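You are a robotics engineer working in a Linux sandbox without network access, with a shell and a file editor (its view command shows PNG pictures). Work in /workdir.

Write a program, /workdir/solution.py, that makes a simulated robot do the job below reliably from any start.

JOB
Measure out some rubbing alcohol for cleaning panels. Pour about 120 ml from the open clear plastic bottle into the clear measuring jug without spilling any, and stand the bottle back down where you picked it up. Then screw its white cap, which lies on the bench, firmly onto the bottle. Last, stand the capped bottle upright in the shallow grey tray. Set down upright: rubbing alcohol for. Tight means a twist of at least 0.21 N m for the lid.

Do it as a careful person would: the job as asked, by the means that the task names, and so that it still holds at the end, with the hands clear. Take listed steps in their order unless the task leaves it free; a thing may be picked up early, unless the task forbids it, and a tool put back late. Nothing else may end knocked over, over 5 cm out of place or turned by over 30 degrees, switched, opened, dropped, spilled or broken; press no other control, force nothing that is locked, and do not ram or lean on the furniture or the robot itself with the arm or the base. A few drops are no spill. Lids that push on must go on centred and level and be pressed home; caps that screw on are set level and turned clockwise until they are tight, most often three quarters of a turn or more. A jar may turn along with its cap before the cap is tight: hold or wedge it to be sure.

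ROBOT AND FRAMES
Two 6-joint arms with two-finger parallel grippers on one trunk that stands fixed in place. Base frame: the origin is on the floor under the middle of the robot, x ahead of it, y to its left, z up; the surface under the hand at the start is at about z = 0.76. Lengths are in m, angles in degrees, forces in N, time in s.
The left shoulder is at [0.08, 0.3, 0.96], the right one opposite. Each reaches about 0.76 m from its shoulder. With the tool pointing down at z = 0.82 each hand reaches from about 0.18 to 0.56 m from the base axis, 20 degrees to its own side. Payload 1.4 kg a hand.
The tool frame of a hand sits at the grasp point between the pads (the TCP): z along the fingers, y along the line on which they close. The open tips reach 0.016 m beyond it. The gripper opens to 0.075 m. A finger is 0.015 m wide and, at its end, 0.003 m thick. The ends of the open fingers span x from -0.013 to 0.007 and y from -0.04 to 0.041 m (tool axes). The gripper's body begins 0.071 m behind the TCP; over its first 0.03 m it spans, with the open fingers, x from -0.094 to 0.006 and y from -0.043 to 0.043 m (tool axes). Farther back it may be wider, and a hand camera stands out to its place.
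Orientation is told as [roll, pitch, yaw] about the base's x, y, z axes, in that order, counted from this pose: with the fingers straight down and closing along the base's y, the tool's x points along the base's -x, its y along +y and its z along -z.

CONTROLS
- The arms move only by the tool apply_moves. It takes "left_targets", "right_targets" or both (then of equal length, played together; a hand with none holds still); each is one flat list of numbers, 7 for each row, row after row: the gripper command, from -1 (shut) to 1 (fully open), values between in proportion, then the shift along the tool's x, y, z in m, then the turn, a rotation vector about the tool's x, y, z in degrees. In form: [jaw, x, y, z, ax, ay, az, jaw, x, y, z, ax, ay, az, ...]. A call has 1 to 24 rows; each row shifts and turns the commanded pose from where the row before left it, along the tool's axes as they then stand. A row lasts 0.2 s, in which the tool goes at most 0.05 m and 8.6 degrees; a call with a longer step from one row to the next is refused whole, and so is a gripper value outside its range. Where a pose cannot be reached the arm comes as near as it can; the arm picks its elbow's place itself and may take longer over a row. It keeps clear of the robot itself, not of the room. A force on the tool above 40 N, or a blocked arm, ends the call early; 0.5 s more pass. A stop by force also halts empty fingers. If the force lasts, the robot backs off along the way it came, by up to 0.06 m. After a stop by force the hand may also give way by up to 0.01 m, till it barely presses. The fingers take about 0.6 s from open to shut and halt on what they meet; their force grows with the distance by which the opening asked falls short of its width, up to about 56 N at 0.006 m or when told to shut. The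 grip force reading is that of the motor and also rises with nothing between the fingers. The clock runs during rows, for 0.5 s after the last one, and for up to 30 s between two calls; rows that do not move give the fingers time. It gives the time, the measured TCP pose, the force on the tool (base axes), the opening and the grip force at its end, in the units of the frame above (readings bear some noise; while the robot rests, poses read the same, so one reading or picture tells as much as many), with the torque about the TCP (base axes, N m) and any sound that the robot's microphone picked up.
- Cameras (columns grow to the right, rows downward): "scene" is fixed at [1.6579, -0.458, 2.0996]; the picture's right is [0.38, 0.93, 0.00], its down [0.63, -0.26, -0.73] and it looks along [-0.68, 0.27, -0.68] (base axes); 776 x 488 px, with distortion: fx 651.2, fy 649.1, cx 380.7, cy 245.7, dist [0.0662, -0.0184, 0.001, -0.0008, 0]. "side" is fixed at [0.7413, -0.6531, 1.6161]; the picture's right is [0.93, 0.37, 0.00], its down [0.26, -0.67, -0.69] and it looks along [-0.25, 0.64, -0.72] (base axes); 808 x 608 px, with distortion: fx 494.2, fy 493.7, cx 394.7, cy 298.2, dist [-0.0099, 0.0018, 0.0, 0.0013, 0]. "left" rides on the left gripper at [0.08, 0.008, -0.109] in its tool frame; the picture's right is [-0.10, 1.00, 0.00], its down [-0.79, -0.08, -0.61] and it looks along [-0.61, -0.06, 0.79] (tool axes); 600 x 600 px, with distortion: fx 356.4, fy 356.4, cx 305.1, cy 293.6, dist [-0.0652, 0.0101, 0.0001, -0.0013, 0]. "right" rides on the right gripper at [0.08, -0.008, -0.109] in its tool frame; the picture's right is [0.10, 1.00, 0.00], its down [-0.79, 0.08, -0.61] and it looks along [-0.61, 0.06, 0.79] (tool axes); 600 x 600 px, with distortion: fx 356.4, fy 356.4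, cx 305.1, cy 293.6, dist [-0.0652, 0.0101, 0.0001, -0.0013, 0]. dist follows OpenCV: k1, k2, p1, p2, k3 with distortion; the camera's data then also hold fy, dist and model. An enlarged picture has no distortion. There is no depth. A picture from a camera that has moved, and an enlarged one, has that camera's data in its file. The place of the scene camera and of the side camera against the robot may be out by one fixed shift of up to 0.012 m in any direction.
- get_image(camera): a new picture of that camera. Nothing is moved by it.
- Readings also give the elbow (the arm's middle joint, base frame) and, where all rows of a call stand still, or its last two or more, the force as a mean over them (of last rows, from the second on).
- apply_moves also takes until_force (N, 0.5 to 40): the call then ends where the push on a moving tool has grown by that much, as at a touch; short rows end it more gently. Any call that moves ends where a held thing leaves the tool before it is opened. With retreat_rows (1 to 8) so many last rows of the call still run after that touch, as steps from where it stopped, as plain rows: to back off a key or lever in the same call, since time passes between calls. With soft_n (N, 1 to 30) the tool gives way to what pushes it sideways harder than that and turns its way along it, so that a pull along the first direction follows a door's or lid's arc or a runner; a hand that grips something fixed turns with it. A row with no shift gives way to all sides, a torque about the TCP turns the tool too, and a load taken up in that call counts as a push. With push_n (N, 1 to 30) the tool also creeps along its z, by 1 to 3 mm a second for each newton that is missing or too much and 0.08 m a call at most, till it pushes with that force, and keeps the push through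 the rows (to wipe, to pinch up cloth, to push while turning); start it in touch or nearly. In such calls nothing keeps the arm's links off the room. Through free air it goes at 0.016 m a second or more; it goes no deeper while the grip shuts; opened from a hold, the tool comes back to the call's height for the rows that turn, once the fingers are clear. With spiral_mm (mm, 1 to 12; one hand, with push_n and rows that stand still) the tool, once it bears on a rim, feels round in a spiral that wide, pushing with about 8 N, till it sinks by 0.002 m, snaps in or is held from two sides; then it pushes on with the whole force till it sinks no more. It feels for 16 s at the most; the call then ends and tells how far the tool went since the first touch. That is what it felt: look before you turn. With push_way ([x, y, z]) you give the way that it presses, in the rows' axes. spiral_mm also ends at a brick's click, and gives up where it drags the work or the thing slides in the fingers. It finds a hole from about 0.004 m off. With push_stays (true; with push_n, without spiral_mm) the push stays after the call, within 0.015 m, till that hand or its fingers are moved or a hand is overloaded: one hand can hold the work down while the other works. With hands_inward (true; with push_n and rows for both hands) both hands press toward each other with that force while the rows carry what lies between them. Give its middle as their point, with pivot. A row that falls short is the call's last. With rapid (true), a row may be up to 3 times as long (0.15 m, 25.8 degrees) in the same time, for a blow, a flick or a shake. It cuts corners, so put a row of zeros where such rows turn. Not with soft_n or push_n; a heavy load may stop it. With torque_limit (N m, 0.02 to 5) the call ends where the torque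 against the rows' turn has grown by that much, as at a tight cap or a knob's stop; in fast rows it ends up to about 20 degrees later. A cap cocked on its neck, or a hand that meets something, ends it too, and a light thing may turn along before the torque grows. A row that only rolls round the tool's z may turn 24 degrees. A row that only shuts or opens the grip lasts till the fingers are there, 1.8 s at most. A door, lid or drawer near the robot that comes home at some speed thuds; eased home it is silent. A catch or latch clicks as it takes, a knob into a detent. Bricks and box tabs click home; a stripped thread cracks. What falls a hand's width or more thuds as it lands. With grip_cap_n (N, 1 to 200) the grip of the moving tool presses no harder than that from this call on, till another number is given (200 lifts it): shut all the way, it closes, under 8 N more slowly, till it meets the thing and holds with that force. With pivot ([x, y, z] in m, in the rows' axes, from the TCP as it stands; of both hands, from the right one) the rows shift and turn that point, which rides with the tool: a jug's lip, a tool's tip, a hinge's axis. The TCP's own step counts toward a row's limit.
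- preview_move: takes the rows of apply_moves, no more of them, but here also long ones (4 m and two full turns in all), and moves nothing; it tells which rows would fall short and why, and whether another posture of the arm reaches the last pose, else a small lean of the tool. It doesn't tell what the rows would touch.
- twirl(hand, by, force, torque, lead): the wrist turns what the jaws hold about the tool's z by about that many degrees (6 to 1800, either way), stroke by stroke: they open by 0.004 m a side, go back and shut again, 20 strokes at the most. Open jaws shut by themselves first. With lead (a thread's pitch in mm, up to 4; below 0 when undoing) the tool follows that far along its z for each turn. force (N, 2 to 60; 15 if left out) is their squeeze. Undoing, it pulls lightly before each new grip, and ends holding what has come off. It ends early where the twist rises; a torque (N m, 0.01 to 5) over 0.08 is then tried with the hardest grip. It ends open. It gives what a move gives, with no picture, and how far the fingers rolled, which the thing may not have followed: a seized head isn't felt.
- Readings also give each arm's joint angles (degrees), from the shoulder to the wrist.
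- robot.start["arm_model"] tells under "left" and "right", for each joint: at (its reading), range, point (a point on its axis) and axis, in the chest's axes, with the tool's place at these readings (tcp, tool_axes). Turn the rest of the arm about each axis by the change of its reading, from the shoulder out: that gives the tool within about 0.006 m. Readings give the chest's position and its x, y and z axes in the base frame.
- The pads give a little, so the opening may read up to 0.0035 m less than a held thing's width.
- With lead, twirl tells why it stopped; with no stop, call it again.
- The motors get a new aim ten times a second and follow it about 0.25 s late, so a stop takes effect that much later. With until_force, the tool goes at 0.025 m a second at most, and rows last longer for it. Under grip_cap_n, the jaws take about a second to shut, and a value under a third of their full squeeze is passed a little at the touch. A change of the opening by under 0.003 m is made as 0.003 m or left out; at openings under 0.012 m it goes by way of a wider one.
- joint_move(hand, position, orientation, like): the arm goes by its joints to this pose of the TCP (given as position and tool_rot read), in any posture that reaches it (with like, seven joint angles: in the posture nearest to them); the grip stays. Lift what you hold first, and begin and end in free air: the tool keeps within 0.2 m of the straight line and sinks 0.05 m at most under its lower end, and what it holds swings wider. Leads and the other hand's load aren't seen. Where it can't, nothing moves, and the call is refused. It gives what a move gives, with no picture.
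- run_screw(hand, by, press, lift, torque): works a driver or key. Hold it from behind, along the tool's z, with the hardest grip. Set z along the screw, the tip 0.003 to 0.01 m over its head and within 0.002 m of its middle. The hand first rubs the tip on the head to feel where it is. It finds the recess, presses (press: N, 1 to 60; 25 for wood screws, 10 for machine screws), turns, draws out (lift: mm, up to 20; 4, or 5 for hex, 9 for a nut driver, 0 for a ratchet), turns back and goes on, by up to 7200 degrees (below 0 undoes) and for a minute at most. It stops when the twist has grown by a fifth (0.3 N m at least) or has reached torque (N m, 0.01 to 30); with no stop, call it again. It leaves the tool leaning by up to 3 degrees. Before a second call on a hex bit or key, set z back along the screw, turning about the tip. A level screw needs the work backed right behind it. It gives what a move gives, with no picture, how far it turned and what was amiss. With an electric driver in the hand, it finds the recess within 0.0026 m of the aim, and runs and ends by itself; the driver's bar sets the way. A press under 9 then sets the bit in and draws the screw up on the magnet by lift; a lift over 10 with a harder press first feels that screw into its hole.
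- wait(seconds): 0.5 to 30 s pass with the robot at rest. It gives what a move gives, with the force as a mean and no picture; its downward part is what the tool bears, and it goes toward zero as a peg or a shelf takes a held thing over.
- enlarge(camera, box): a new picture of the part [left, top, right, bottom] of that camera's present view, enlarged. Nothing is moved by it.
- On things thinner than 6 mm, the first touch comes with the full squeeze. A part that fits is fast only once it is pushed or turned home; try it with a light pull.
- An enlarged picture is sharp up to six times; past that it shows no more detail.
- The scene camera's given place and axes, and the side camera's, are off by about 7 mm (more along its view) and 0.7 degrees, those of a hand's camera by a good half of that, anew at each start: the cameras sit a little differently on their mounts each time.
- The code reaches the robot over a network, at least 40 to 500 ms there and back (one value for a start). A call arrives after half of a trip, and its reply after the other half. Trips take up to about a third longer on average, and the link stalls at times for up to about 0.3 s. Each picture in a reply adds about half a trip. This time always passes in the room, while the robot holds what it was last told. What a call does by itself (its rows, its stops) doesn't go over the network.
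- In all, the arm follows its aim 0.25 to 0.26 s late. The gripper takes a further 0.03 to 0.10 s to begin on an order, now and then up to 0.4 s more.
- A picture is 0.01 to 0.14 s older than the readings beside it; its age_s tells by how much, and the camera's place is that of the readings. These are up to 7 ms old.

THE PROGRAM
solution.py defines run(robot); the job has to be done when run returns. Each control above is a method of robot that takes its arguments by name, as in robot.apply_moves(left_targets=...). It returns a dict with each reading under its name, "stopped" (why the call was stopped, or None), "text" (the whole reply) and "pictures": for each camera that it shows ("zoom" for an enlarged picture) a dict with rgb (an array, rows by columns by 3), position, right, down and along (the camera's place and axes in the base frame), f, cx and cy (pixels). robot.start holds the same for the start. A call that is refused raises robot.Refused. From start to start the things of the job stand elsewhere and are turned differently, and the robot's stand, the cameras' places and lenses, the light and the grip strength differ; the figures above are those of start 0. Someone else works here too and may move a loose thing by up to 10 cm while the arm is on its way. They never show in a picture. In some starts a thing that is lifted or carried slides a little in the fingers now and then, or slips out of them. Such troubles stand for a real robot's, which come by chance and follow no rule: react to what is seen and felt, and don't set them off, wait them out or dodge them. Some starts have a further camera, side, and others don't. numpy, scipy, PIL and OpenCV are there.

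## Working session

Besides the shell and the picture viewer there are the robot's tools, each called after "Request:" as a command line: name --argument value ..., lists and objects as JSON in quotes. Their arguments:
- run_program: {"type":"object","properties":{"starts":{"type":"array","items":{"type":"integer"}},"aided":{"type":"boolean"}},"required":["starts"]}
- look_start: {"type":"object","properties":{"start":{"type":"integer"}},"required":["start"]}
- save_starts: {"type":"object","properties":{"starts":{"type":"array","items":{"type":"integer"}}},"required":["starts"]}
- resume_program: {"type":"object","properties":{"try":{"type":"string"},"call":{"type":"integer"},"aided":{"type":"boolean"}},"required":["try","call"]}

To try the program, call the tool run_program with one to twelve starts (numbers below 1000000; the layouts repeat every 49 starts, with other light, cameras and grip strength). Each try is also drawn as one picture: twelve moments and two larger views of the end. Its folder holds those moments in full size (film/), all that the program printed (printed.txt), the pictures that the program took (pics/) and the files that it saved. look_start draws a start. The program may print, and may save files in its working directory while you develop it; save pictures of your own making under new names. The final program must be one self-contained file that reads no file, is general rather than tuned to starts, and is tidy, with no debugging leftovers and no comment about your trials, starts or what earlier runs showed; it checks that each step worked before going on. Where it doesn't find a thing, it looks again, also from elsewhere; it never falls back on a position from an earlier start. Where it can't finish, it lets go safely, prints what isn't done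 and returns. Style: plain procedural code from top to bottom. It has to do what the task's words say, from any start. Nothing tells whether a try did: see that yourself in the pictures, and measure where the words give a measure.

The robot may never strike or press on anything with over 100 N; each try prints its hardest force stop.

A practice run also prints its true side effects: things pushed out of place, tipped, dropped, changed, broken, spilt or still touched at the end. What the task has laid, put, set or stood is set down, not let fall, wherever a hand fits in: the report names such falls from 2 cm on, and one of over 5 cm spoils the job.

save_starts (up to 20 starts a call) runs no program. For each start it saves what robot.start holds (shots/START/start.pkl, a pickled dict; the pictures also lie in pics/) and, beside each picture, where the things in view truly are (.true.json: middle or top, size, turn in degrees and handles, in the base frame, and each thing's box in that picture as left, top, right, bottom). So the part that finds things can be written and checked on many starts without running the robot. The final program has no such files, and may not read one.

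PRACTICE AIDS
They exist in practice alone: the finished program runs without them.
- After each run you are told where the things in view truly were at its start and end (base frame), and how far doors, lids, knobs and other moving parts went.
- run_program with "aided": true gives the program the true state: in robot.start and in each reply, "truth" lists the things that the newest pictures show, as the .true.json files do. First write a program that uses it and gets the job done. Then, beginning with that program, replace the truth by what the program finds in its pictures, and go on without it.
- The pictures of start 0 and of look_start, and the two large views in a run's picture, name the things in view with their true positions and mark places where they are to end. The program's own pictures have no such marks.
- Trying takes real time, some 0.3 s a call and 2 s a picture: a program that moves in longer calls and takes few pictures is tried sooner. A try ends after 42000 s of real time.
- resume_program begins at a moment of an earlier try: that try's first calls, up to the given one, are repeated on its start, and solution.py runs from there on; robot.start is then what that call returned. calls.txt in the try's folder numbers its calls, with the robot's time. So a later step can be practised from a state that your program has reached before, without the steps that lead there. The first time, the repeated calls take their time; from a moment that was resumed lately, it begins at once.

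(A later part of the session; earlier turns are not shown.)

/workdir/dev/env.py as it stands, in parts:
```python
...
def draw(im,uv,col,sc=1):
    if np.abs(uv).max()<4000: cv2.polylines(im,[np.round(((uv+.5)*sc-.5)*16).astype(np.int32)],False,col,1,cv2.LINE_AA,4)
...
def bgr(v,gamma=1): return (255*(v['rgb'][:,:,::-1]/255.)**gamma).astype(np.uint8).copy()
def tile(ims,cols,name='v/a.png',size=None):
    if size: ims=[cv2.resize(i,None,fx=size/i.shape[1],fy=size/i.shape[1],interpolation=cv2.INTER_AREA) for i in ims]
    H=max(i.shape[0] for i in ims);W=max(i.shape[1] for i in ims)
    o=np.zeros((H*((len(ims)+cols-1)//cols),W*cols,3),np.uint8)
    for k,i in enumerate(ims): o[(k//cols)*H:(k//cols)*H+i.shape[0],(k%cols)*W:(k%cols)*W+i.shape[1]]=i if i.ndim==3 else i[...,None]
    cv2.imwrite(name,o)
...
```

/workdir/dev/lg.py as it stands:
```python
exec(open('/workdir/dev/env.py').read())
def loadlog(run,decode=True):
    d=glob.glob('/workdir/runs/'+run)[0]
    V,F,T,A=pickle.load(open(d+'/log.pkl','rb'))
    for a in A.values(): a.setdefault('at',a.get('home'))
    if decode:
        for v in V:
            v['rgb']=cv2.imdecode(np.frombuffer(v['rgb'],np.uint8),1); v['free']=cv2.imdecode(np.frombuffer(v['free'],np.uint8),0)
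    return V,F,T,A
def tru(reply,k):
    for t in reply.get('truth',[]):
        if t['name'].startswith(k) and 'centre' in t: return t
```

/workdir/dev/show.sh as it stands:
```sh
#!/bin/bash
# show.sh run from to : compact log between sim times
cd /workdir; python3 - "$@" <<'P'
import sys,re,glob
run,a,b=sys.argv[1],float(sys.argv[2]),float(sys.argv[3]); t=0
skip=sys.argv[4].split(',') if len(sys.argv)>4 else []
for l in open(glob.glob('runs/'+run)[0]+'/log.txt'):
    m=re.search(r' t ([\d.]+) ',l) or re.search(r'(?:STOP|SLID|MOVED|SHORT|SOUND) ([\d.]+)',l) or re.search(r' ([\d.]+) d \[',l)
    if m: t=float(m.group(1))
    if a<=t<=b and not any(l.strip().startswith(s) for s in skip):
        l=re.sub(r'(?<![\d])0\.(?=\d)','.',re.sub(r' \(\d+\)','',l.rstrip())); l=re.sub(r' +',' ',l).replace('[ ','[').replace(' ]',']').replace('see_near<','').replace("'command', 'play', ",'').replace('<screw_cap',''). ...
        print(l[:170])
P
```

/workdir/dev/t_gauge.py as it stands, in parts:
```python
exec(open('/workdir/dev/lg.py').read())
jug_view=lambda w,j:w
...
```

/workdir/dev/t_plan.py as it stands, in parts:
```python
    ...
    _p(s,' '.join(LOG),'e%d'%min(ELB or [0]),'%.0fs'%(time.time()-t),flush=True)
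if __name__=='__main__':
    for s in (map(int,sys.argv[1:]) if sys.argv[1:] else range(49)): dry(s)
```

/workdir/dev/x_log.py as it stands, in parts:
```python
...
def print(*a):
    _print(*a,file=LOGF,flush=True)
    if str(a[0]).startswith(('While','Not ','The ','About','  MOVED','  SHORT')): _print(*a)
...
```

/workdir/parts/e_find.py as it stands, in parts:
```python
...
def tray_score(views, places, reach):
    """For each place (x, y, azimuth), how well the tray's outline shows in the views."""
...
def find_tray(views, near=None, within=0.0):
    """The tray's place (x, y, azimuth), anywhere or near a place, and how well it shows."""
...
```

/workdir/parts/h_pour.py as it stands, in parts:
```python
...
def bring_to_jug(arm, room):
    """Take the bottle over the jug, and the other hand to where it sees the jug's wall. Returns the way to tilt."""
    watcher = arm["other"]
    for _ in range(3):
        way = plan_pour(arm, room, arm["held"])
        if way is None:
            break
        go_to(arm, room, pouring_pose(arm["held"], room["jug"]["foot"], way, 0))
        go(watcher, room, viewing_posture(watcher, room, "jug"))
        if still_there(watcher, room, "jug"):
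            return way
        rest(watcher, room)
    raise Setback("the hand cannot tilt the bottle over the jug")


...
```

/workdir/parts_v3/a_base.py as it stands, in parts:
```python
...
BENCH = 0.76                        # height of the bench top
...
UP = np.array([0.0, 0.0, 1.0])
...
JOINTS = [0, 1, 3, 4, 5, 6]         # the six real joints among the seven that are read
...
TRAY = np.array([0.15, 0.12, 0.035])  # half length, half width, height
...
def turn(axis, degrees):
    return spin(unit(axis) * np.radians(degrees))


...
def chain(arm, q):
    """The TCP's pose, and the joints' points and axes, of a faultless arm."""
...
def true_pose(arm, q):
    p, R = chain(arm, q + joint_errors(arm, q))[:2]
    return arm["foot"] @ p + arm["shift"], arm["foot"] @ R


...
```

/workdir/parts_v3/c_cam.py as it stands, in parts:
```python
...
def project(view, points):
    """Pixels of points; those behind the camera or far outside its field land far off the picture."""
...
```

```bash
cd /workdir && bash dev/show.sh 025_start187 330 640 set_jaw,unload,fit,swivel,see_cap,back_out | cut -c1-150; echo; bash dev/show.sh 025_start193 230 660 set_jaw,unload,fit,back_out,swivel | cut -c1-150
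```

```text
 find bottle 1 [.508 .0185 .76] err [2. 0.] moved 1
take_hold r t 361.2 R[.508 .018 .839]/1/-58 L[.509 .017 .914]/1/-24 .0578 24.7
pick_up r t 363.7 R[.504 .016 .873]/2/-58 L[.507 .016 .948]/2/-24 .0578 24.3
bring_over r t 370.1 [.4579 -.1562 .764] az -0 R[.455 -.154 .885]/2/-113 L[.458 -.154 .959]/2/-79 .0578 24.5
 find tray 1 [.3161 -.1487 .76] err [-100. 5.] moved 102
bring_over r t 381.6 [.3561 -.1487 .764] az -23 R[.353 -.147 .883]/3/-136 L[.356 -.148 .958]/3/-102 .0578 24.3
 SHORT 385.2 [go, stand_in_tray] left hand out of reach, approached as far as the arm can: row 12 (row 12: the arm would meet the robots body; short b
stand_easy l t 386.0 R[.353 -.147 .884]/3/-136 L[.356 -.148 .958]/3/-102 .0505 .0
While standing the bottle in the tray: the left arm does not get where it is sent.
bring_over r t 395.6 [.5002 .0072 .76] az 45 R[.497 .005 .878]/3/-68 L[.5 .008 .952]/3/-34 .0578 24.6
set_down r t 410.0 R[.498 .003 .839]/0/-68 L[.498 .003 .913]/0/-34 .0749 .1
regroup l t 410.0 R[.498 .003 .839]/0/-68 L[.498 .003 .913]/0/-34 .0749 .2
 find bottle 1 [.4987 .0025 .76] err [1. -0.] moved 2
take_hold r t 431.1 R[.499 .003 .839]/0/-69 L[.499 .003 .914]/0/-36 .0578 23.1
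pick_up r t 433.7 R[.495 .001 .871]/1/-70 L[.497 .001 .945]/1/-36 .0578 22.9
bring_over r t 440.1 [.3561 -.1487 .764] az -23 R[.354 -.147 .886]/1/-137 L[.354 -.147 .96]/1/-103 .0578 23.4
 find tray 1 [.4173 -.1584 .76] err [1. -4.] moved 102
bring_over r t 451.6 [.4573 -.1584 .764] az -10 R[.454 -.156 .883]/1/-124 L[.456 -.156 .958]/1/-90 .0578 23.1
 find tray 1 [.2849 -.1736 .76] err [-131. -20.] moved 133
bring_over r t 468.3 [.3049 -.139 .764] az 93 R[.306 -.144 .884]/0/-21 L[.306 -.144 .958]/0/13 .0578 23.3
 SHORT 471.9 [go, stand_in_tray] left hand out of reach, approached as far as the arm can: row 12 (row 12: the arm would meet the robots body; short b
stand_easy l t 472.7 R[.306 -.144 .883]/0/-21 L[.306 -.143 .958]/0/13 .0749 .0
While standing the bottle in the tray: the left arm does not get where it is sent.
bring_over r t 483.9 [.5029 .0099 .76] az 75 R[.501 .006 .877]/1/-39 L[.501 .007 .951]/1/-5 .0578 23.5
set_down r t 498.0 R[.504 .001 .839]/0/-39 L[.504 .001 .913]/0/-5 .0745 .1
regroup l t 498.0 R[.504 .001 .839]/0/-39 L[.504 .001 .913]/0/-5 .0749 .0
 find bottle 1 [.5046 .0009 .76] err [1. -0.] moved 2
take_hold r t 521.1 R[.506 .001 .839]/1/-39 L[.507 .001 .914]/1/-5 .0578 23.2
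pick_up r t 523.9 R[.503 0. .874]/2/-39 L[.505 0. .948]/2/-5 .0578 23.3
bring_over r t 533.7 [.3449 -.1736 .764] az -36 R[.343 -.171 .882]/1/-149 L[.344 -.172 .957]/1/-115 .0578 23.5
 find tray 1 None
While standing the bottle in the tray: the tray is not where it was.
 find tray 4 [.4158 -.1553 .76] err [-0. -1.]
bring_over r t 564.3 [.5059 .0081 .76] az 55 R[.504 .007 .879]/1/-58 L[.505 .009 .953]/1/-24 .0578 23.9
set_down r t 578.3 R[.504 .004 .839]/0/-65 L[.504 .004 .913]/0/-31 .0745 .0
regroup l t 578.3 R[.504 .004 .839]/0/-65 L[.504 .004 .913]/0/-31 .0749 .1
 find bottle 1 [.5043 .0028 .76] err [0. -1.] moved 2
take_hold r t 601.6 R[.505 .004 .839]/0/-65 L[.505 .003 .914]/0/-31 .057 23.8
pick_up r t 604.4 R[.501 .003 .874]/1/-65 L[.502 .003 .948]/1/-31 .057 22.8
bring_over r t 610.4 [.4558 -.1553 .764] az -10 R[.451 -.154 .881]/1/-118 L[.452 -.153 .956]/1/-84 .057 23.1
 find tray 1 [.4242 -.1547 .76] err [8. -1.] moved 8
set_down r t 632.6 R[.459 -.15 .843]/0/-119 L[.459 -.15 .917]/0/-85 .0749 .0
stand_in_tray l t 632.6 R[.459 -.15 .843]/0/-119 L[.459 -.15 .917]/0/-85 .0749 .0
The job is done.

see_cap l t 231.9 off 6.0 h 158.2 lean 2.2 R[.536 .1 .839]/0/-86 L[.54 .098 .927]/2/-89 .0307 21.0
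see_cap l t 239.5 off 7.6 h 158.3 lean 2.7 R[.536 .1 .839]/0/-86 L[.542 .098 .927]/2/-90 .0307 20.8
seat_cap l t 242.6 False R[.536 .1 .839]/0/-86 L[.534 .1 .938]/1/-90 .0307 21.2
see_cap l t 245.1 off 3.5 h 175.2 lean .5 R[.536 .101 .839]/0/-86 L[.538 .099 .943]/1/-89 .0307 20.9
see_cap l t 248.6 off 4.1 h 162.5 lean .2 R[.536 .101 .839]/0/-86 L[.539 .099 .931]/1/-89 .0307 21.0
see_cap l t 251.8 off 2.7 h 159.1 lean .7 R[.536 .101 .839]/0/-86 L[.537 .099 .927]/1/-89 .0307 20.3
see_cap l t 257.2 off 6.0 h 158.1 lean 1.7 R[.536 .101 .839]/0/-86 L[.54 .098 .926]/1/-90 .0307 21.3
see_cap l t 264.9 off 6.9 h 158.2 lean 1.8 R[.536 .101 .839]/0/-86 L[.54 .097 .926]/1/-90 .0307 20.6
seat_cap l t 268.0 False R[.536 .101 .839]/0/-86 L[.535 .099 .94]/1/-90 .0307 21.2
see_cap l t 270.2 off 4.6 h 173.8 lean .4 R[.536 .101 .839]/0/-86 L[.531 .101 .942]/0/-90 .0307 21.4
see_cap l t 273.7 off 3.3 h 162.0 lean .3 R[.536 .101 .839]/0/-86 L[.534 .104 .93]/1/-90 .0307 20.8
see_cap l t 279.7 off 1.6 h 157.9 lean 1.8 R[.536 .1 .839]/0/-86 L[.536 .102 .926]/2/-89 .0307 21.0
see_cap l t 287.4 off 1.6 h 158.0 lean 2.0 R[.536 .1 .839]/0/-86 L[.537 .101 .926]/2/-89 .0307 21.0
seat_cap l t 290.4 False R[.536 .1 .839]/0/-86 L[.529 .104 .935]/2/-89 .0307 20.5
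see_cap l t 292.9 off 1.7 h 174.1 lean .2 R[.536 .1 .839]/0/-86 L[.537 .102 .942]/0/-90 .0307 20.8
see_cap l t 296.3 off .8 h 162.5 lean .2 R[.536 .1 .839]/0/-86 L[.536 .1 .931]/0/-90 .0307 20.9
see_cap l t 302.6 off 5.8 h 158.5 lean 2.0 R[.536 .1 .839]/0/-86 L[.54 .097 .927]/2/-90 .0307 21.2
see_cap l t 310.2 off 7.0 h 158.4 lean 2.2 R[.536 .1 .839]/0/-86 L[.541 .097 .927]/2/-90 .0307 20.7
seat_cap l t 313.4 False R[.536 .101 .839]/0/-86 L[.529 .101 .934]/2/-90 .0307 21.3
While screwing the cap on: the cap does not go onto the neck.
bring_over l t 331.4 [.4041 .0213 .76] az -39 R[.536 .101 .839]/0/-86 L[.401 .023 .809]/0/-87 .0307 20.7
set_down l t 345.4 R[.536 .101 .839]/0/-86 .0545 .0
regroup l t 345.4 R[.536 .101 .839]/0/-86 .0545 .0
plan_capping l t 345.4 left first False [.5375 .0964 .76] az 90 R[.536 .101 .839]/0/-86 .0545 .0
 find cap 1 [.4031 .0212 .76] err [3. -3.] moved 3
take_hold l t 363.3 R[.536 .101 .839]/0/-86 L[.4 .023 .768]/0/-87 .0304 21.1
pick_up l t 366.0 R[.536 .101 .839]/0/-86 L[.399 .024 .808]/0/-87 .0304 20.8
take_hold r t 387.1 R[.537 .101 .839]/1/-86 L[.535 .099 .965]/0/-90 .0592 24.7
see_cap l t 389.5 off 5.7 h 173.4 lean 4.8 R[.537 .101 .839]/1/-86 L[.533 .102 .941]/5/-89 .0304 20.8
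see_cap l t 393.0 off 3.2 h 158.0 lean .9 R[.537 .101 .839]/1/-86 L[.536 .098 .926]/1/-90 .0307 21.3
see_cap l t 396.2 off 1.5 h 162.2 lean .6 R[.537 .101 .839]/1/-86 L[.537 .102 .93]/1/-89 .0307 21.1
see_cap l t 399.6 off 1.9 h 166.1 lean .4 R[.537 .101 .839]/1/-86 L[.539 .102 .934]/0/-89 .0307 21.0
see_cap l t 406.2 off .6 h 148.1 lean .4 R[.537 .101 .839]/0/-87 L[.537 .101 .917]/0/-89 .0307 21.5
seat_cap l t 406.2 True R[.537 .101 .839]/0/-87 L[.537 .101 .917]/0/-89 .0307 21.5
see_cap l t 416.4 off .9 h 147.5 lean .1 R[.538 .1 .839]/0/-87 L[.538 .1 .916]/0/-134 .0496 .0
see_cap l t 429.9 off 1.1 h 146.9 lean .2 R[.537 .102 .84]/1/-86 L[.536 .101 .917]/1/-179 .0496 .0
see_cap l t 442.8 off .6 h 146.5 lean .8 R[.536 .103 .84]/1/-86 L[.536 .101 .916]/1/136 .0496 .0
see_cap l t 455.8 off .8 h 145.9 lean .9 R[.536 .104 .84]/1/-86 L[.535 .102 .915]/1/91 .0496 .1
see_cap l t 469.0 off .7 h 145.4 lean 1.5 R[.535 .105 .84]/2/-86 L[.535 .102 .915]/2/46 .0505 .0
 STOP 478.4 [follow, swivel] stopped in row 14 (left hand): the torque grew by the amount asked; the commanded pose is now the measured one
see_cap l t 482.6 off .6 h 145.0 lean 1.5 R[.536 .106 .84]/2/-86 L[.535 .103 .914]/2/12 .0496 .2
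 STOP 488.4 [follow, swivel] stopped in row 3 (left hand): the torque grew by the amount asked; the commanded pose is now the measured one
see_cap l t 491.6 off .7 h 144.9 lean 1.4 R[.535 .106 .84]/2/-86 L[.534 .104 .914]/2/10 .0496 .0
tighten l t 491.6 R[.535 .106 .84]/2/-86 L[.534 .104 .914]/2/10 .0496 .0
 find bottle 1 [.5344 .1019 .76] err [-2. -6.] moved 4
take_hold r t 528.6 R[.538 .107 .839]/1/-86 L[.538 .105 .914]/1/10 .0583 23.9
pick_up r t 531.7 R[.534 .104 .877]/2/-86 L[.536 .104 .951]/2/10 .0583 23.9
bring_over r t 541.4 [.4669 -.2735 .764] az -26 R[.469 -.272 .884]/0/-152 L[.469 -.273 .959]/0/-57 .0583 23.9
 find tray 1 [.3915 -.2578 .76] err [-35. 12.] moved 39
bring_over r t 552.1 [.4115 -.2232 .764] az 52 R[.413 -.223 .884]/0/-74 L[.413 -.223 .959]/0/22 .0583 24.0
 find tray 1 [.317 -.2898 .76] err [-109. -20.] moved 81
bring_over r t 566.0 [.347 -.3418 .764] az 52 R[.347 -.342 .885]/0/-74 L[.348 -.342 .96]/0/22 .0583 23.9
 find tray 1 [.431 -.284 .76] err [5. -14.] moved 114
While standing the bottle in the tray: the tray does not stay where it is.
bring_over r t 583.3 [.5357 .1062 .76] az 40 R[.536 .105 .878]/1/-86 L[.537 .106 .952]/1/10 .0583 24.0
set_down r t 598.5 R[.536 .107 .839]/0/-86 L[.536 .107 .914]/0/10 .0751 .0
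regroup l t 598.5 R[.536 .107 .839]/0/-86 L[.536 .107 .914]/0/10 .0745 .1
 find bottle 1 [.536 .1005 .76] err [-0. -7.] moved 5
take_hold r t 622.1 R[.536 .107 .839]/0/-86 L[.536 .107 .914]/0/10 .058 23.0
pick_up r t 625.0 R[.533 .104 .875]/1/-86 L[.533 .105 .95]/1/10 .058 22.9
bring_over r t 634.7 [.471 -.284 .764] az -28 R[.472 -.281 .884]/0/-154 L[.472 -.281 .959]/0/-58 .058 23.2
 find tray 1 [.4362 -.2895 .76] err [10. -20.] moved 8
set_down r t 656.3 R[.479 -.282 .843]/0/-154 L[.479 -.282 .918]/0/-59 .0751 .1
stand_in_tray l t 656.3 R[.479 -.282 .843]/0/-154 L[.479 -.282 .918]/0/-59 .0745 .0
The job is done.
```

```bash
cd /workdir && cat > dev/t_tray.py <<'E'
exec(open('/workdir/dev/lg.py').read())
def box(p,z): 
    R=turn(UP,p[2]); return np.array([[p[0],p[1],BENCH+z]])+np.array([[a*TRAY[0],b*TRAY[1],0] for a,b in((1,1),(1,-1),(-1,-1),(-1,1),(1,1))])@R.T
def dense(P): return np.vstack([np.linspace(a,b,12) for a,b in zip(P,P[1:])])
if __name__=='__main__':
  ims=[]
  for r in sys.argv[1:]:
    V,F,T,A=loadlog(r)
    t=[tru(x[3],'tray for finished work') for x in T]; t=[x for x in t if x][-1]; tp=np.r_[t['centre'][:2],t['yaw']]
    for v in V:
        if 'stand_in_tray' in v['tag'] and 'look_up' not in v['tag'] and 'still_there' in v['tag']:
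            p,s=find_tray([v],tp,.12)
            im=bgr(v,.8); im[v['free']==0]=im[v['free']==0]*[1,.6,.6]
            draw(im,project(v,dense(box(tp,.035))),(0,255,0)); draw(im,project(v,dense(box(p,.035))),(0,0,255))
            im=im[::-1,::-1].copy(); cv2.putText(im,'%d %.2f true %.2f'%(v['i'],s,tray_score([v],tp[None],.004)[0]),(5,20),0,.7,(0,255,255),2); ims.append(im)
  tile(ims,4,size=450)
E
python3 dev/t_tray.py 025_start187 025_start193 025_start169 025_start158
```

```text
(no output)
```

View /workdir/v/a.png

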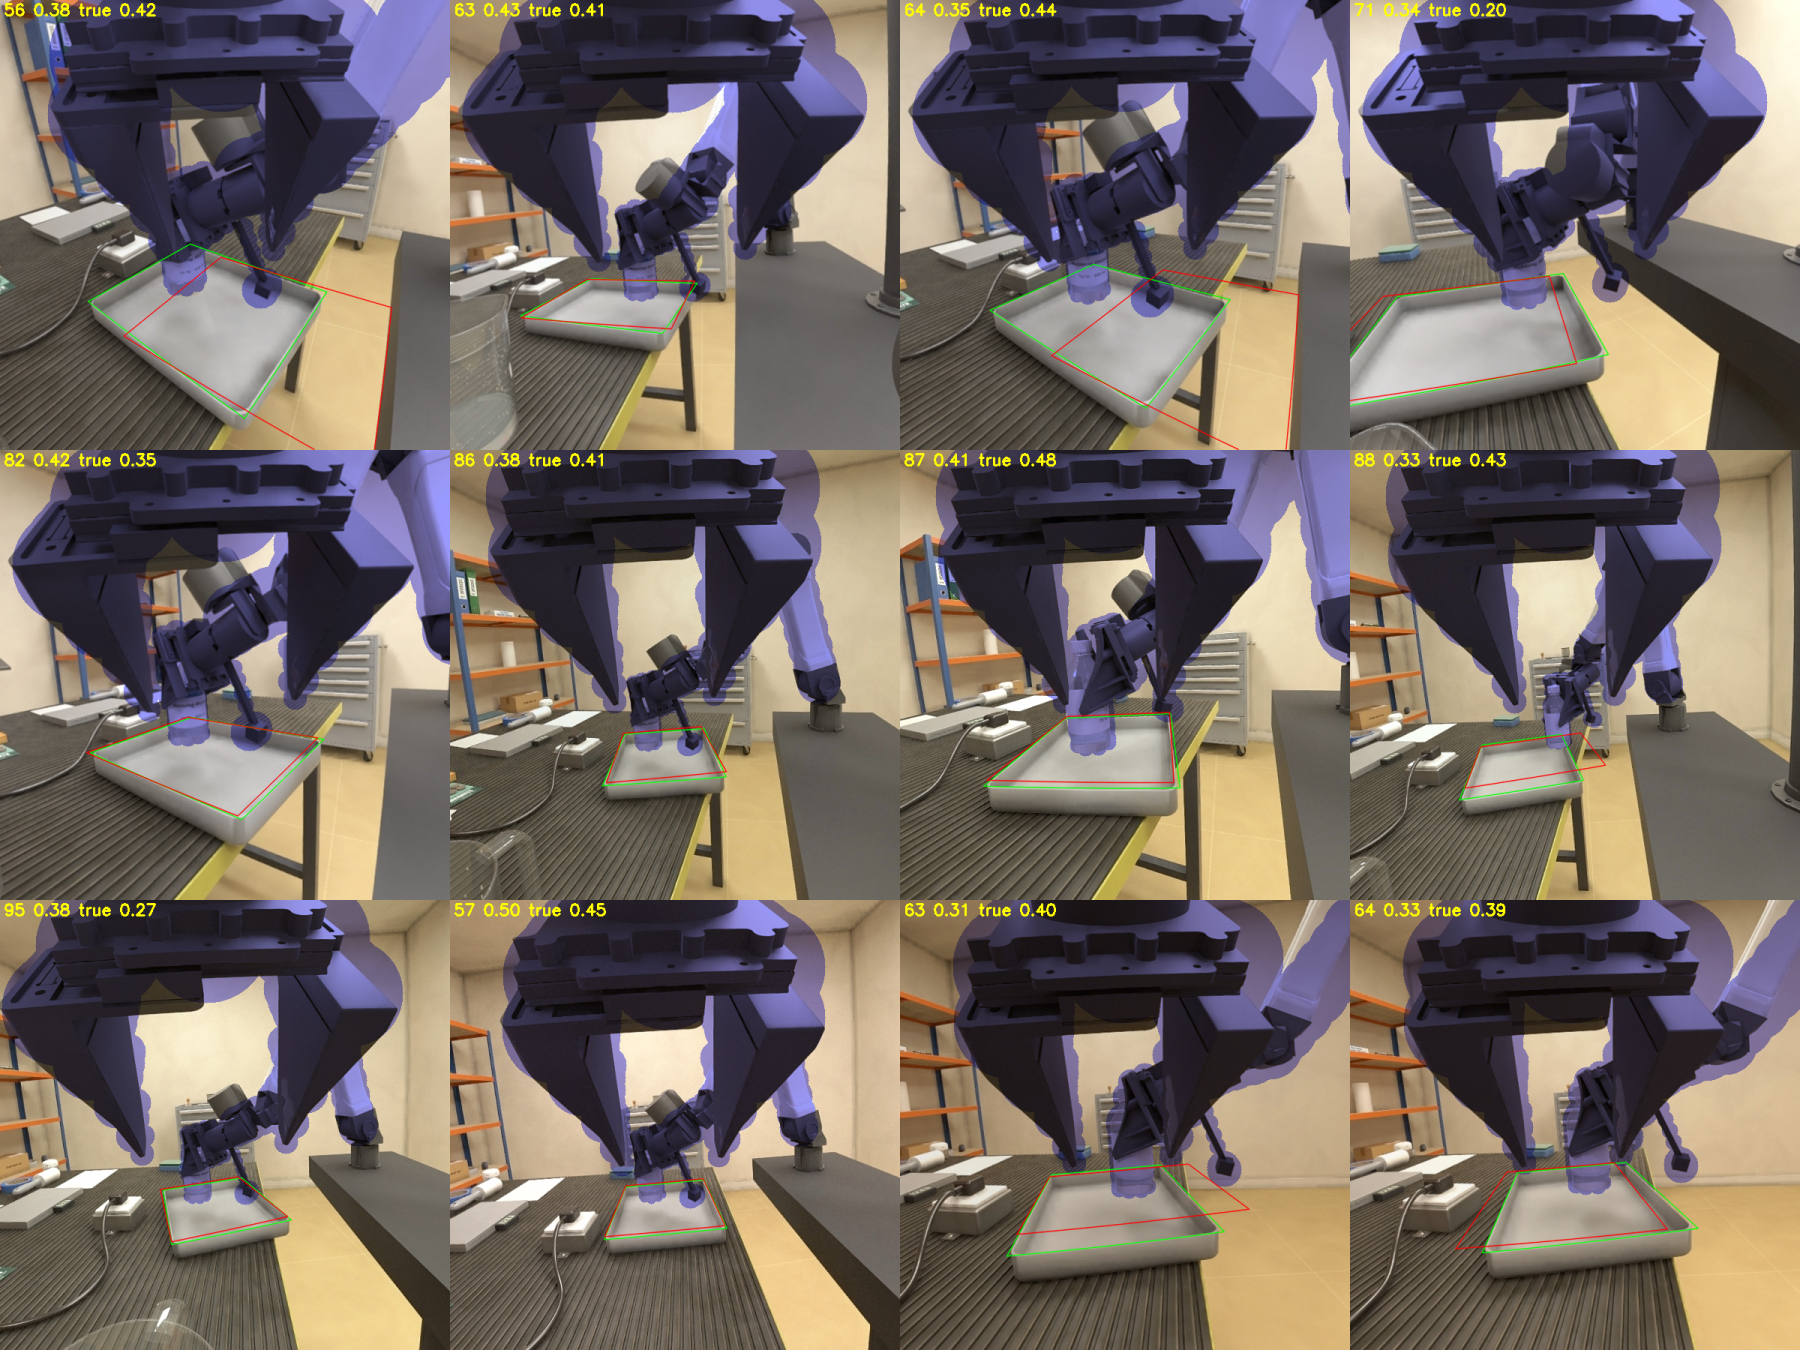

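```bash
cd /workdir && cat > /tmp/t2.py <<'E'
exec(open('/workdir/dev/lg.py').read())
V,F,T,A=loadlog('025_start169',False)
for t,h,st,rp,sent,P in T:
    if t<66:
        j=tru(rp,'meas'); b=tru(rp,'rubb')
        print(t,h[0],st[-1],P[h][0][0].round(2),j and (j['centre'],round(np.linalg.norm(P[h][0][0]-j['centre']),2)),b and round(np.linalg.norm(P[h][0][0]-b['centre']),2))
E
python3 /tmp/t2.py | tail -22; grep -n "find\|While" runs/025_start169/log.txt | cut -c1-100 | head -12
cat > /tmp/t3.py <<'E'
exec(open('/workdir/dev/lg.py').read())
ims=[]
for r,ii in (('025_start187',(56,63)),('025_start193',(87,95)),('025_start158',(63,)),('025_start169',(57,))):
    V,F,T,A=loadlog(r)
    for i in ii:
        s=np.log(V[i]['rgb'].astype(float)+12); f=s@[-1,0,2]
        ims.append(np.clip((f-3.2)*110,0,255).astype(np.uint8)[::-1,::-1])
tile(ims,3,size=400)
E
python3 /tmp/t3.py
```

```text
1.9 l rise [0.5  0.3  1.03] ([0.357, 0.225, 0.832], np.float64(0.26)) 0.34
3.9 r rise [ 0.4  -0.3   1.03] ([0.357, 0.225, 0.832], np.float64(0.57)) 0.38
5.7 l survey [0.36 0.3  1.05] ([0.357, 0.225, 0.832], np.float64(0.23)) 0.36
9.0 l survey [0.41 0.42 1.04] ([0.357, 0.225, 0.832], np.float64(0.29)) 0.44
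13.5 l survey [0.46 0.1  1.04] ([0.357, 0.225, 0.832], np.float64(0.26)) 0.22
17.3 l survey [0.38 0.14 1.04] ([0.357, 0.225, 0.832], np.float64(0.23)) 0.24
21.5 l rest [0.32 0.36 1.08] ([0.357, 0.225, 0.832], np.float64(0.28)) 0.43
22.7 r survey [ 0.36 -0.3   1.05] ([0.357, 0.225, 0.832], np.float64(0.57)) 0.4
25.9 r survey [ 0.42 -0.42  1.05] ([0.357, 0.225, 0.832], np.float64(0.68)) 0.49
30.3 r survey [ 0.46 -0.1   1.04] ([0.357, 0.225, 0.832], np.float64(0.4)) 0.24
34.3 r survey [ 0.39 -0.14  1.04] ([0.357, 0.225, 0.832], np.float64(0.42)) 0.26
38.4 r rest [ 0.32 -0.36  1.08] ([0.357, 0.225, 0.832], np.float64(0.63)) 0.47
48.2 l look_up [0.3  0.28 1.06] ([0.357, 0.225, 0.832], np.float64(0.25)) 0.37
50.9 l pick_up [0.3  0.28 1.06] ([0.357, 0.225, 0.832], np.float64(0.25)) 0.37
55.5 l go_to [0.39 0.04 0.85] ([0.43, 0.267, 0.832], np.float64(0.23)) 0.07
56.6 l move [0.38 0.04 0.85] ([0.43, 0.267, 0.832], np.float64(0.23)) 0.07
58.5 l move [0.38 0.05 0.84] ([0.43, 0.267, 0.832], np.float64(0.23)) 0.07
59.6 l move [0.38 0.05 0.84] ([0.43, 0.267, 0.832], np.float64(0.23)) 0.07
60.6 l move [0.38 0.05 0.84] ([0.43, 0.267, 0.832], np.float64(0.23)) 0.07
63.0 l move [0.46 0.02 0.84] ([0.43, 0.267, 0.832], np.float64(0.25)) 0.01
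64.2 l move [0.46 0.02 0.83] ([0.43, 0.267, 0.832], np.float64(0.24)) 0.01
65.2 l move [0.46 0.03 0.83] ([0.43, 0.267, 0.832], np.float64(0.24)) 0.01
1:  find bottle 8 [0.4516 0.0249 0.76  ] err [-0. -0.] 
2:  find cap 8 [0.3803 0.0192 0.76  ]  
3:  find jug 8 [0.372  0.2252 0.76  ] err [ 1. -1.] 
4:  find tray 8 [ 0.4164 -0.3009  0.76  ] err [ 0. -3.] 
5:  find bottle 1 [0.452  0.0233 0.76  ] err [-0. -2.] moved 2
14:  find jug 1 [0.4528 0.2696 0.76  ] err [9. 1.] moved 92
15:  find jug 1 [0.4474 0.2652 0.76  ] err [ 3. -4.] moved 7
50:  find bottle 1 [0.4502 0.025  0.76  ] err [ 0. -3.] moved 5
67:  find cap 1 [0.38  0.018 0.76 ] err [ 0. -2.] moved 1
149:  find bottle 1 [0.4255 0.0845 0.76  ] err [-0. -6.] moved 3
158:  find tray 1 [ 0.4191 -0.3106  0.76  ] err [  3. -13.] moved 10
```

View /workdir/v/a.png

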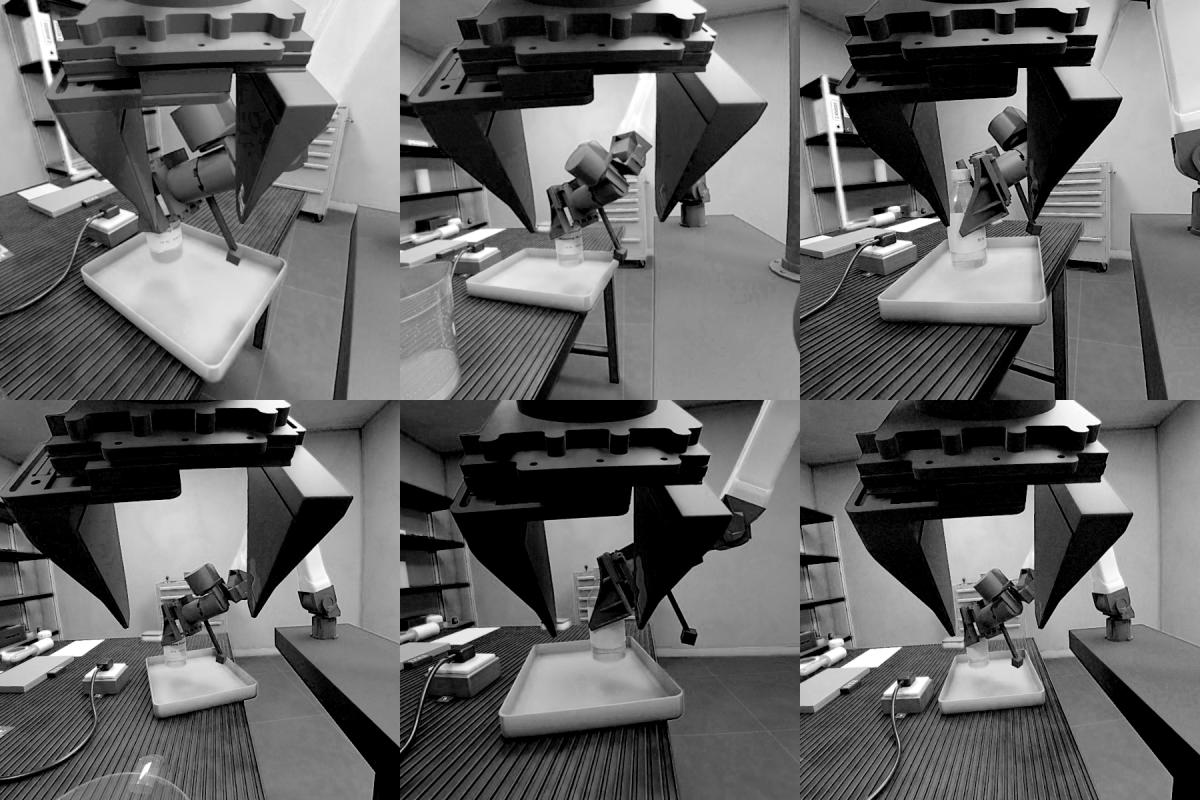

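```bash
cd /workdir && cat > /tmp/t2.py <<'E'
exec(open('/workdir/dev/lg.py').read())
V,F,T,A=loadlog('025_start187',False)
for k,(t,h,st,rp,sent,P) in enumerate(T):
    if t in (385.2,471.9):
        a=A['left']; q=np.array(rp['left_joint angles'])[JOINTS]
        p,R,pts,ax=chain(a,q); print(t,'q',q,'sent',sent.round(0),'tcp',p.round(2),'z',R[:,2].round(2),'pts',pts.round(2).tolist(),'cam',(p+R@a['mount'][0]).round(2))
        q=sent; p,R,pts,ax=chain(a,q); print('   goal tcp',p.round(2),'z',R[:,2].round(2),pts.round(2).tolist(),'cam',(p+R@a['mount'][0]).round(2))
E
python3 /tmp/t2.py; cat > /tmp/t3.py <<'E'
exec(open('/workdir/dev/lg.py').read())
V,F,T,A=loadlog('025_start193',False)
a=A['left']
for k,(t,h,st,rp,sent,P) in enumerate(T):
    if 216<t<243 or 268<t<314 or 388<t<407:
        if h!='left': continue
        l=tru(rp,'lid'); b=tru(rp,'rubb'); q=np.array(rp['left_joint angles'])[JOINTS]
        p=P['left'][0][0]; ps=true_pose(a,sent)[0]; o=np.array([.536,.1,.93])
        print(t,st[-2][:6],st[-1][:6],'p',((p-o)*1000).round(1),'cmd',((ps-o)*1000).round(1),'lead',(sent-q).round(1),'lid',((np.array(l['centre'])-b['centre'])*1000).round().astype(int),l['tilt'],'F',np.round(rp['left_wrist_force']).astype(int))
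print(q)
E
python3 /tmp/t3.py | sed -E 's/ +/ /g; s/\[ /[/g; s/ \]/]/g'
```

```text
385.2 q [ 41.6 -52.3 135.4  58.5  80.6  -9.5] sent [ 54. -61. 144.  55.  84.  -4.] tcp [0.17 0.18 1.  ] z [ 0.35 -0.53 -0.77] pts [[0.06, 0.3, 0.92], [0.08, 0.29, 0.96], [-0.08, 0.43, 1.12], [0.1, 0.27, 1.21], [0.15, 0.22, 1.18], [0.14, 0.22, 1.13]] cam [0.1  0.29 1.03]
   goal tcp [0.14 0.17 0.97] z [ 0.3  -0.6  -0.74] [[0.06, 0.3, 0.92], [0.07, 0.28, 0.96], [-0.06, 0.47, 1.09], [0.08, 0.28, 1.18], [0.12, 0.22, 1.15], [0.11, 0.22, 1.1]] cam [0.08 0.29 0.99]
471.9 q [ 44.8 -59.5 133.9  67.2  77.8 -11.9] sent [ 54. -66. 140.  65.  81.  -7.] tcp [0.13 0.19 1.  ] z [ 0.28 -0.58 -0.77] pts [[0.06, 0.3, 0.92], [0.07, 0.29, 0.96], [-0.09, 0.45, 1.09], [0.07, 0.29, 1.22], [0.12, 0.24, 1.18], [0.11, 0.24, 1.13]] cam [0.08 0.31 1.03]
   goal tcp [0.11 0.19 0.98] z [ 0.25 -0.62 -0.75] [[0.06, 0.3, 0.92], [0.07, 0.28, 0.96], [-0.07, 0.48, 1.07], [0.06, 0.3, 1.19], [0.11, 0.24, 1.16], [0.1, 0.24, 1.11]] cam [0.07 0.31 1.01]
218.3 follow move p [-5.3 4.8 23.9] cmd [-4.5 4.3 18.2] lead [0.1 0.9 0. -0.5 0.2 -0.] lid [-4 2 106] 0 F [2 0 2]
219.0 follow move p [-4.7 5. 20.2] cmd [-4.5 4.4 15.] lead [0.3 1. -0.3 -0. 0.4 0.2] lid [-3 2 103] 0 F [-4 2 0]
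220.9 follow move p [-1.6 3.1 10.] cmd [-1.5 2.9 3.7] lead [0.2 0.8 0.4 -0.6 0.5 0.3] lid [0 1 93] 0 F [-1 1 2]
221.7 follow move p [-1.5 3. 9.6] cmd [-1.8 3.3 2.7] lead [0.1 0.6 0.8 -1.1 0.5 0.4] lid [0 1 93] 0 F [0 0 2]
222.4 follow move p [-1.8 4.2 5.7] cmd [-2.1 3.8 2.1] lead [0.1 0.4 0.5 -0.7 0.1 0.5] lid [0 3 88] 1 F [2 0 3]
224.1 follow move p [-2.1 3.4 6.2] cmd [-3. 2.3 6.] lead [0.1 -0. 0.5 -0.5 -0.3 0.1] lid [0 2 88] 1 F [4 0 1]
224.8 follow move p [-2.2 3.1 6.4] cmd [-3.7 1.7 9.4] lead [0.1 -0.5 0.7 -0.6 -0.4 -0.2] lid [0 1 88] 1 F [3 -2 0]
225.6 follow move p [-2.8 2.6 6.1] cmd [-4.3 1.4 12.6] lead [0.2 -1. 0.7 -0.6 -0.5 -0.3] lid [-1 1 88] 0 F [0 0 0]
227.4 follow move p [-4.9 2.9 6.] cmd [-4.4 1.1 13.8] lead [0.1 -0.6 -0.2 -0.2 -0.6 -0.3] lid [-3 1 88] 0 F [-4 3 -3]
228.3 follow move p [-4.5 3. 6.4] cmd [-2.4 0.5 12.1] lead [0.1 -0.1 -0.3 -0.5 -0.6 -0.3] lid [-2 1 88] 0 F [-2 1 -1]
229.7 follow move p [-0.6 1.4 8.3] cmd [-0.8 -0.2 6.] lead [-0. 0.5 0.2 -0.5 -0.8 -0.4] lid [2 -1 91] 1 F [5 -1 2]
231.9 follow move p [2.3 1. 4.5] cmd [-3.2 0.9 -9.] lead [0.1 1.1 0.7 0.2 -0.6 -0.3] lid [4 -2 88] 2 F [1 0 4]
238.2 follow seat_c p [2.5 -1.3 4.1] cmd [-5.6 -3.2 -9.] lead [0.6 1.3 0.1 1.4 -0.1 0.4] lid [6 -2 88] 3 F [-3 2 2]
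239.5 follow seat_c p [3.1 -0.6 4.4] cmd [-3.2 0.9 -8.9] lead [0. 1.1 0.4 0.9 -0.4 -0.1] lid [6 -2 88] 2 F [0 0 3]
242.6 follow move p [-4.1 2.1 16.5] cmd [-2.8 0.7 21.] lead [0. 0.4 -1. 0.5 -0.4 -0.1] lid [-2 0 99] 1 F [-2 1 -1]
268.7 follow move p [-3.9 3.1 18.5] cmd [-4.7 3.4 25.9] lead [-0. -0.9 0.5 -0.5 -0.2 0.] lid [-3 -1 100] 1 F [8 -3 1]
269.5 follow move p [-5.8 5.2 20.9] cmd [-5.9 5.3 27.8] lead [-0.2 -0.7 0.2 -0.5 -0.5 -0.1] lid [-5 0 103] 0 F [5 -3 1]
270.2 follow move p [-5.7 5.1 20.8] cmd [-5.2 5.1 27.3] lead [-0.2 -0.5 0.1 -0.4 -0.7 -0.2] lid [-5 0 103] 0 F [4 -2 1]
272.1 follow move p [-3.1 6.7 17.3] cmd [-2.5 6.7 16.6] lead [-0.1 0.2 0.2 -0.6 -0.5 -0.3] lid [-2 2 100] 0 F [-1 -1 0]
272.9 follow move p [-3.4 6.9 15.5] cmd [-2.7 6.8 9.4] lead [-0.1 0.9 0.3 -0.7 -0.3 -0.1] lid [-2 2 98] 0 F [1 -1 2]
273.7 follow move p [-3.2 7.2 8.3] cmd [-2.7 6.8 4.] lead [0.1 0.8 0. -0.4 -0.1 -0.1] lid [-2 3 91] 1 F [-1 0 2]
275.6 follow move p [-3.2 6.8 5.2] cmd [-3.4 5.9 1.9] lead [0.1 0.5 0.2 -0.5 -0.1 0.1] lid [-2 3 88] 0 F [1 0 2]
276.5 follow move p [-2.7 6. 4.4] cmd [-4.1 5.6 0.] lead [0.1 0.3 0.8 -0.9 -0. 0.3] lid [-1 3 87] 0 F [2 0 2]
277.7 follow move p [-1.7 5.4 4.1] cmd [-5.3 6. -5.1] lead [0.1 0.6 0.9 -0.4 0.1 0.4] lid [0 2 87] 1 F [5 -1 4]
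279.7 follow move p [-1.8 4. 3.6] cmd [-7.5 6.9 -16.8] lead [0.2 1.7 1. 0.1 0.4 -0.1] lid [0 2 87] 2 F [2 0 6]
286.0 follow seat_c p [-1.6 2.4 3.6] cmd [-9.9 2.9 -16.9] lead [0.6 1.9 0.4 1.3 0.7 0.2] lid [1 1 87] 2 F [-3 2 3]
287.4 follow seat_c p [-0.9 3.7 3.4] cmd [-7.5 6.9 -16.8] lead [0.2 1.7 0.8 0.6 0.4 -0.2] lid [1 1 87] 2 F [-2 1 5]
290.4 follow move p [-8.7 6.5 12.9] cmd [-6.8 6.6 13.1] lead [0.1 0.7 -0.9 0.3 0.3 -0.2] lid [-7 4 96] 2 F [-4 1 -1]
291.4 follow move p [-3.2 5.1 19.1] cmd [-0.3 2.8 20.] lead [0.2 0.9 -1.2 0.1 0.1 -0.3] lid [-1 4 102] 1 F [-6 2 -1]
292.1 follow move p [-0.8 3. 22.7] cmd [0.8 0.5 20.7] lead [0.3 1. -0.7 -0.1 -0.2 -0.4] lid [1 2 105] 0 F [-5 2 -2]
292.9 follow move p [-0.9 3. 20.2] cmd [-0.4 0.2 17.8] lead [0.2 0.7 -0.2 -0.4 -0.3 -0.2] lid [1 2 103] 0 F [-4 2 -1]
294.8 follow move p [-0.8 1.4 12.4] cmd [-1.2 -1.3 6.7] lead [0.3 0.9 0.3 -0.7 -0.1 0.3] lid [1 0 95] 0 F [1 0 2]
295.5 follow move p [-2.1 0.3 9.6] cmd [-2.1 -1.3 3.3] lead [0.2 0.9 0. -0.5 -0.1 0.5] lid [0 -1 92] 0 F [1 0 2]
296.3 follow move p [-2.1 0.8 9.2] cmd [-1.8 -0.2 2.9] lead [0. 1. -0. -0.4 -0.2 0.4] lid [0 0 92] 0 F [1 1 2]
298.2 follow move p [-2.3 0.7 6.9] cmd [-1.7 0.6 0.3] lead [-0. 0.8 0.5 -1. -0.1 0.4] lid [-1 -1 90] 1 F [0 0 2]
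299.4 follow move p [-0.6 -0.3 4.8] cmd [-1.4 1.6 -2.9] lead [-0.1 0.6 0.7 -0.7 -0. 0.2] lid [1 -2 87] 0 F [7 -2 4]
300.6 follow move p [2.1 0.4 4.1] cmd [-2.9 3.5 -8.1] lead [0. 0.8 1. 0.2 0.1 0.] lid [4 -3 87] 1 F [0 0 3]
302.6 follow move p [1.9 -0.1 3.8] cmd [-7.1 4.8 -19.4] lead [0. 1.9 1. 1.3 0.3 -0.1] lid [4 -3 88] 2 F [2 0 7]
308.9 follow seat_c p [2. -1.9 3.9] cmd [-9.5 0.8 -19.4] lead [0.4 2.1 0.2 2.4 0.7 0.5] lid [5 -3 88] 3 F [-4 3 4]
310.2 follow seat_c p [2.9 -0.2 3.7] cmd [-7.1 4.8 -19.4] lead [0.1 1.9 0.7 1.8 0.4 0.1] lid [5 -3 88] 2 F [-1 -1 5]
313.4 follow move p [-7.8 3.7 12.] cmd [-6.3 4.5 10.6] lead [0.1 0.9 -0.9 0.6 0.3 0.1] lid [-7 0 95] 2 F [-4 1 -1]
388.8 follow move p [-1. 0.5 21.7] cmd [-0.9 -0. 19.] lead [0.1 0.7 -0.1 -0.2 0.1 -0.1] lid [-4 1 102] 5 F [-10 3 -3]
389.5 follow move p [-1.2 0.4 22.7] cmd [-0.9 -0.5 19.9] lead [0.2 0.5 0.1 -0.4 0.2 -0.2] lid [-4 1 102] 5 F [-7 3 -2]
391.5 follow move p [3.6 -1.2 8.] cmd [3.1 -1.4 9.1] lead [-0. -0.2 0.6 -0.7 -0.5 0.1] lid [1 -2 87] 1 F [5 -2 5]
392.2 follow move p [3.4 -1.1 8.3] cmd [2.1 -0.7 13.1] lead [-0.2 -0.6 0.5 -0.4 -0.9 0.3] lid [1 -3 87] 1 F [6 -2 1]
393.0 follow move p [1.8 -0.9 8.7] cmd [1.4 -0.1 16.9] lead [-0.3 -1.1 0.5 -0.5 -0.7 0.3] lid [-1 -3 87] 1 F [3 -1 -1]
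394.7 follow move p [3.2 2.7 11.9] cmd [2.9 3. 22.] lead [-0.2 -1. 0.1 -0.2 -0.4 0.5] lid [0 1 91] 1 F [3 1 0]
395.4 follow move p [3. 2.3 12.5] cmd [3.2 2.5 23.8] lead [-0. -0.9 -0.3 0.1 -0.2 0.3] lid [0 1 91] 1 F [3 -1 -2]
396.2 follow move p [2.6 2.3 12.4] cmd [3.6 2.4 25.] lead [0.1 -0.9 -0.5 0.2 0.1 0.2] lid [0 1 91] 1 F [1 -1 -2]
398.0 follow move p [4.5 3.3 16.6] cmd [4.7 1.4 25.8] lead [0.2 -0.7 -0.2 -0.1 -0.1 -0.1] lid [2 2 95] 0 F [4 -2 -1]
398.9 follow move p [4. 1.5 16.2] cmd [3.9 -0.7 22.4] lead [0.2 -0.4 0. -0.4 -0.3 -0.3] lid [2 2 95] 0 F [3 0 0]
399.6 follow move p [3.8 0.7 16.3] cmd [3.7 -0.9 19.4] lead [0.2 -0.2 0.2 -0.5 -0.3 -0.2] lid [2 1 95] 0 F [6 -1 2]
401.9 follow move p [2.2 -0.2 12.2] cmd [2.6 -2.3 13.3] lead [0.2 0.1 0.4 -1. -0.4 0.1] lid [0 0 92] 0 F [4 -1 2]
403.1 follow move p [3.6 -1.3 10.5] cmd [3.1 -2.9 8.3] lead [0.1 0.3 0.4 -0.7 -0.3 0.5] lid [2 -1 90] 0 F [-1 1 1]
404.5 follow move p [2.4 -1. 6.7] cmd [2.1 -2.2 0.9] lead [0.1 0.7 0.5 -0.9 -0.3 0.1] lid [1 -1 86] 0 F [0 1 2]
406.2 follow move p [2. -0.5 -2.4] cmd [2.3 -1.7 -9.6] lead [0. 1. 0.3 -0.8 -0.4 0.1] lid [0 0 78] 0 F [-2 1 2]
[19.8 29.9 84.3 26.2 75.2 -17.4]
```

```bash
cd /workdir
awk '$0 ~ /21[0-9]\.|22[01]\./' runs/025_start193/calls.txt | cut -c1-120 | head -20; head -3 runs/025_start193/calls.txt | cut -c1-200; bash dev/show.sh 025_start193 205 226 | cut -c1-140; ls dev
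```

```text
146 210.6 s apply_moves
147 211.4 s apply_moves
148 211.4 s get_image
149 212.8 s apply_moves
150 213.5 s apply_moves
151 214.2 s apply_moves
152 216.6 s apply_moves
153 216.7 s enlarge
154 218.3 s apply_moves
155 219.0 s apply_moves
156 219.1 s enlarge
157 220.9 s apply_moves
158 221.7 s apply_moves
1 1.8 s apply_moves
2 3.7 s apply_moves
3 4.7 s apply_moves
 fit 38 near bottle see_standing<take_hold 206.4 d [2.2 -2.5 -1.1] lean .0 sc .39
 fit 39 near bottle see_standing<take_hold 211.4 d [-1.5 2.6 -.4] lean .0 sc .39
set_jaw r t 216.6 .000 p [.5351 .0954 .8402] R[.536 .1 .839]/0/-86 L[.531 .101 .964]/1/-90 .0592 24.8
take_hold r t 216.6 R[.536 .1 .839]/0/-86 L[.531 .101 .964]/1/-90 .0592 24.8
 fit 40 near cap check_held 216.6 d [-0. -.3 .2] lean .5 sc .62
 fit 41 near cap see_cap<seat_cap 219.0 d [-.3 .1 .2] lean .3 sc .62
 fit 41 neck see_cap<seat_cap 219.0 d [3.3 -1.4 -.5] lean .0 sc .63
see_cap l t 219.0 off 3.3 h 174.2 lean .1 R[.536 .1 .839]/0/-86 L[.533 .102 .942]/0/-90 .0307 21.6
 fit 42 near cap see_cap<seat_cap 222.4 d [.3 .4 0.] lean .2 sc .62
 fit 42 neck see_cap<seat_cap 222.4 d [-.6 -.3 .8] lean .0 sc .58
see_cap l t 222.4 off 1.8 h 159.0 lean .6 R[.536 .1 .839]/0/-86 L[.536 .103 .927]/1/-89 .0307 20.4
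 fit 43 near cap see_cap<seat_cap 225.6 d [-.1 -0. -.1] lean .1 sc .67
 fit 43 neck see_cap<seat_cap 225.6 d [-.3 -.5 .4] lean .0 sc .57
see_cap l t 225.6 off .4 h 158.8 lean .2 R[.536 .1 .839]/0/-86 L[.535 .101 .927]/0/-89 .0307 20.7
build.sh
cal_005_start0.pkl
cal_005_start3.pkl
cam.py
env.py
fits.py
kin.py
lg.py
mat.py
mont.py
montage.py
ov.py
plan_all.sh
reach.py
recal.py
rect.py
show.sh
sub.py
t_band.py
t_bot.py
t_cal.py
t_cal2.py
t_cal3.py
t_cal4.py
t_cal5.py
t_cal6.py
t_cal7.py
t_cal8.py
t_ctrl.py
t_fill.py
t_find.py
t_find2.py
t_find3.py
t_fing.py
t_fing2.py
t_fk.py
t_fk2.py
t_fr.py
t_gauge.py
t_geo.py
t_h.py
t_jug.py
t_jug2.py
t_jug3.py
t_jug4.py
t_jug5.py
t_jug6.py
t_lev.py
t_lev2.py
t_lev3.py
t_mat.py
t_near.py
t_near2.py
t_neck.py
t_neck2.py
t_plan.py
t_pour.py
t_single.py
t_surv.py
t_surv2.py
t_sv.py
t_tray.py
t_two.py
t_two2.py
t_v.py
t_vert.py
tools_dump.py
trace.py
vw.py
x1.py
x10.py
x2.py
x3.py
x4.py
x5.py
x6.py
x7.py
x8.py
x9.py
x_common.py
x_dry.py
x_log.py
```

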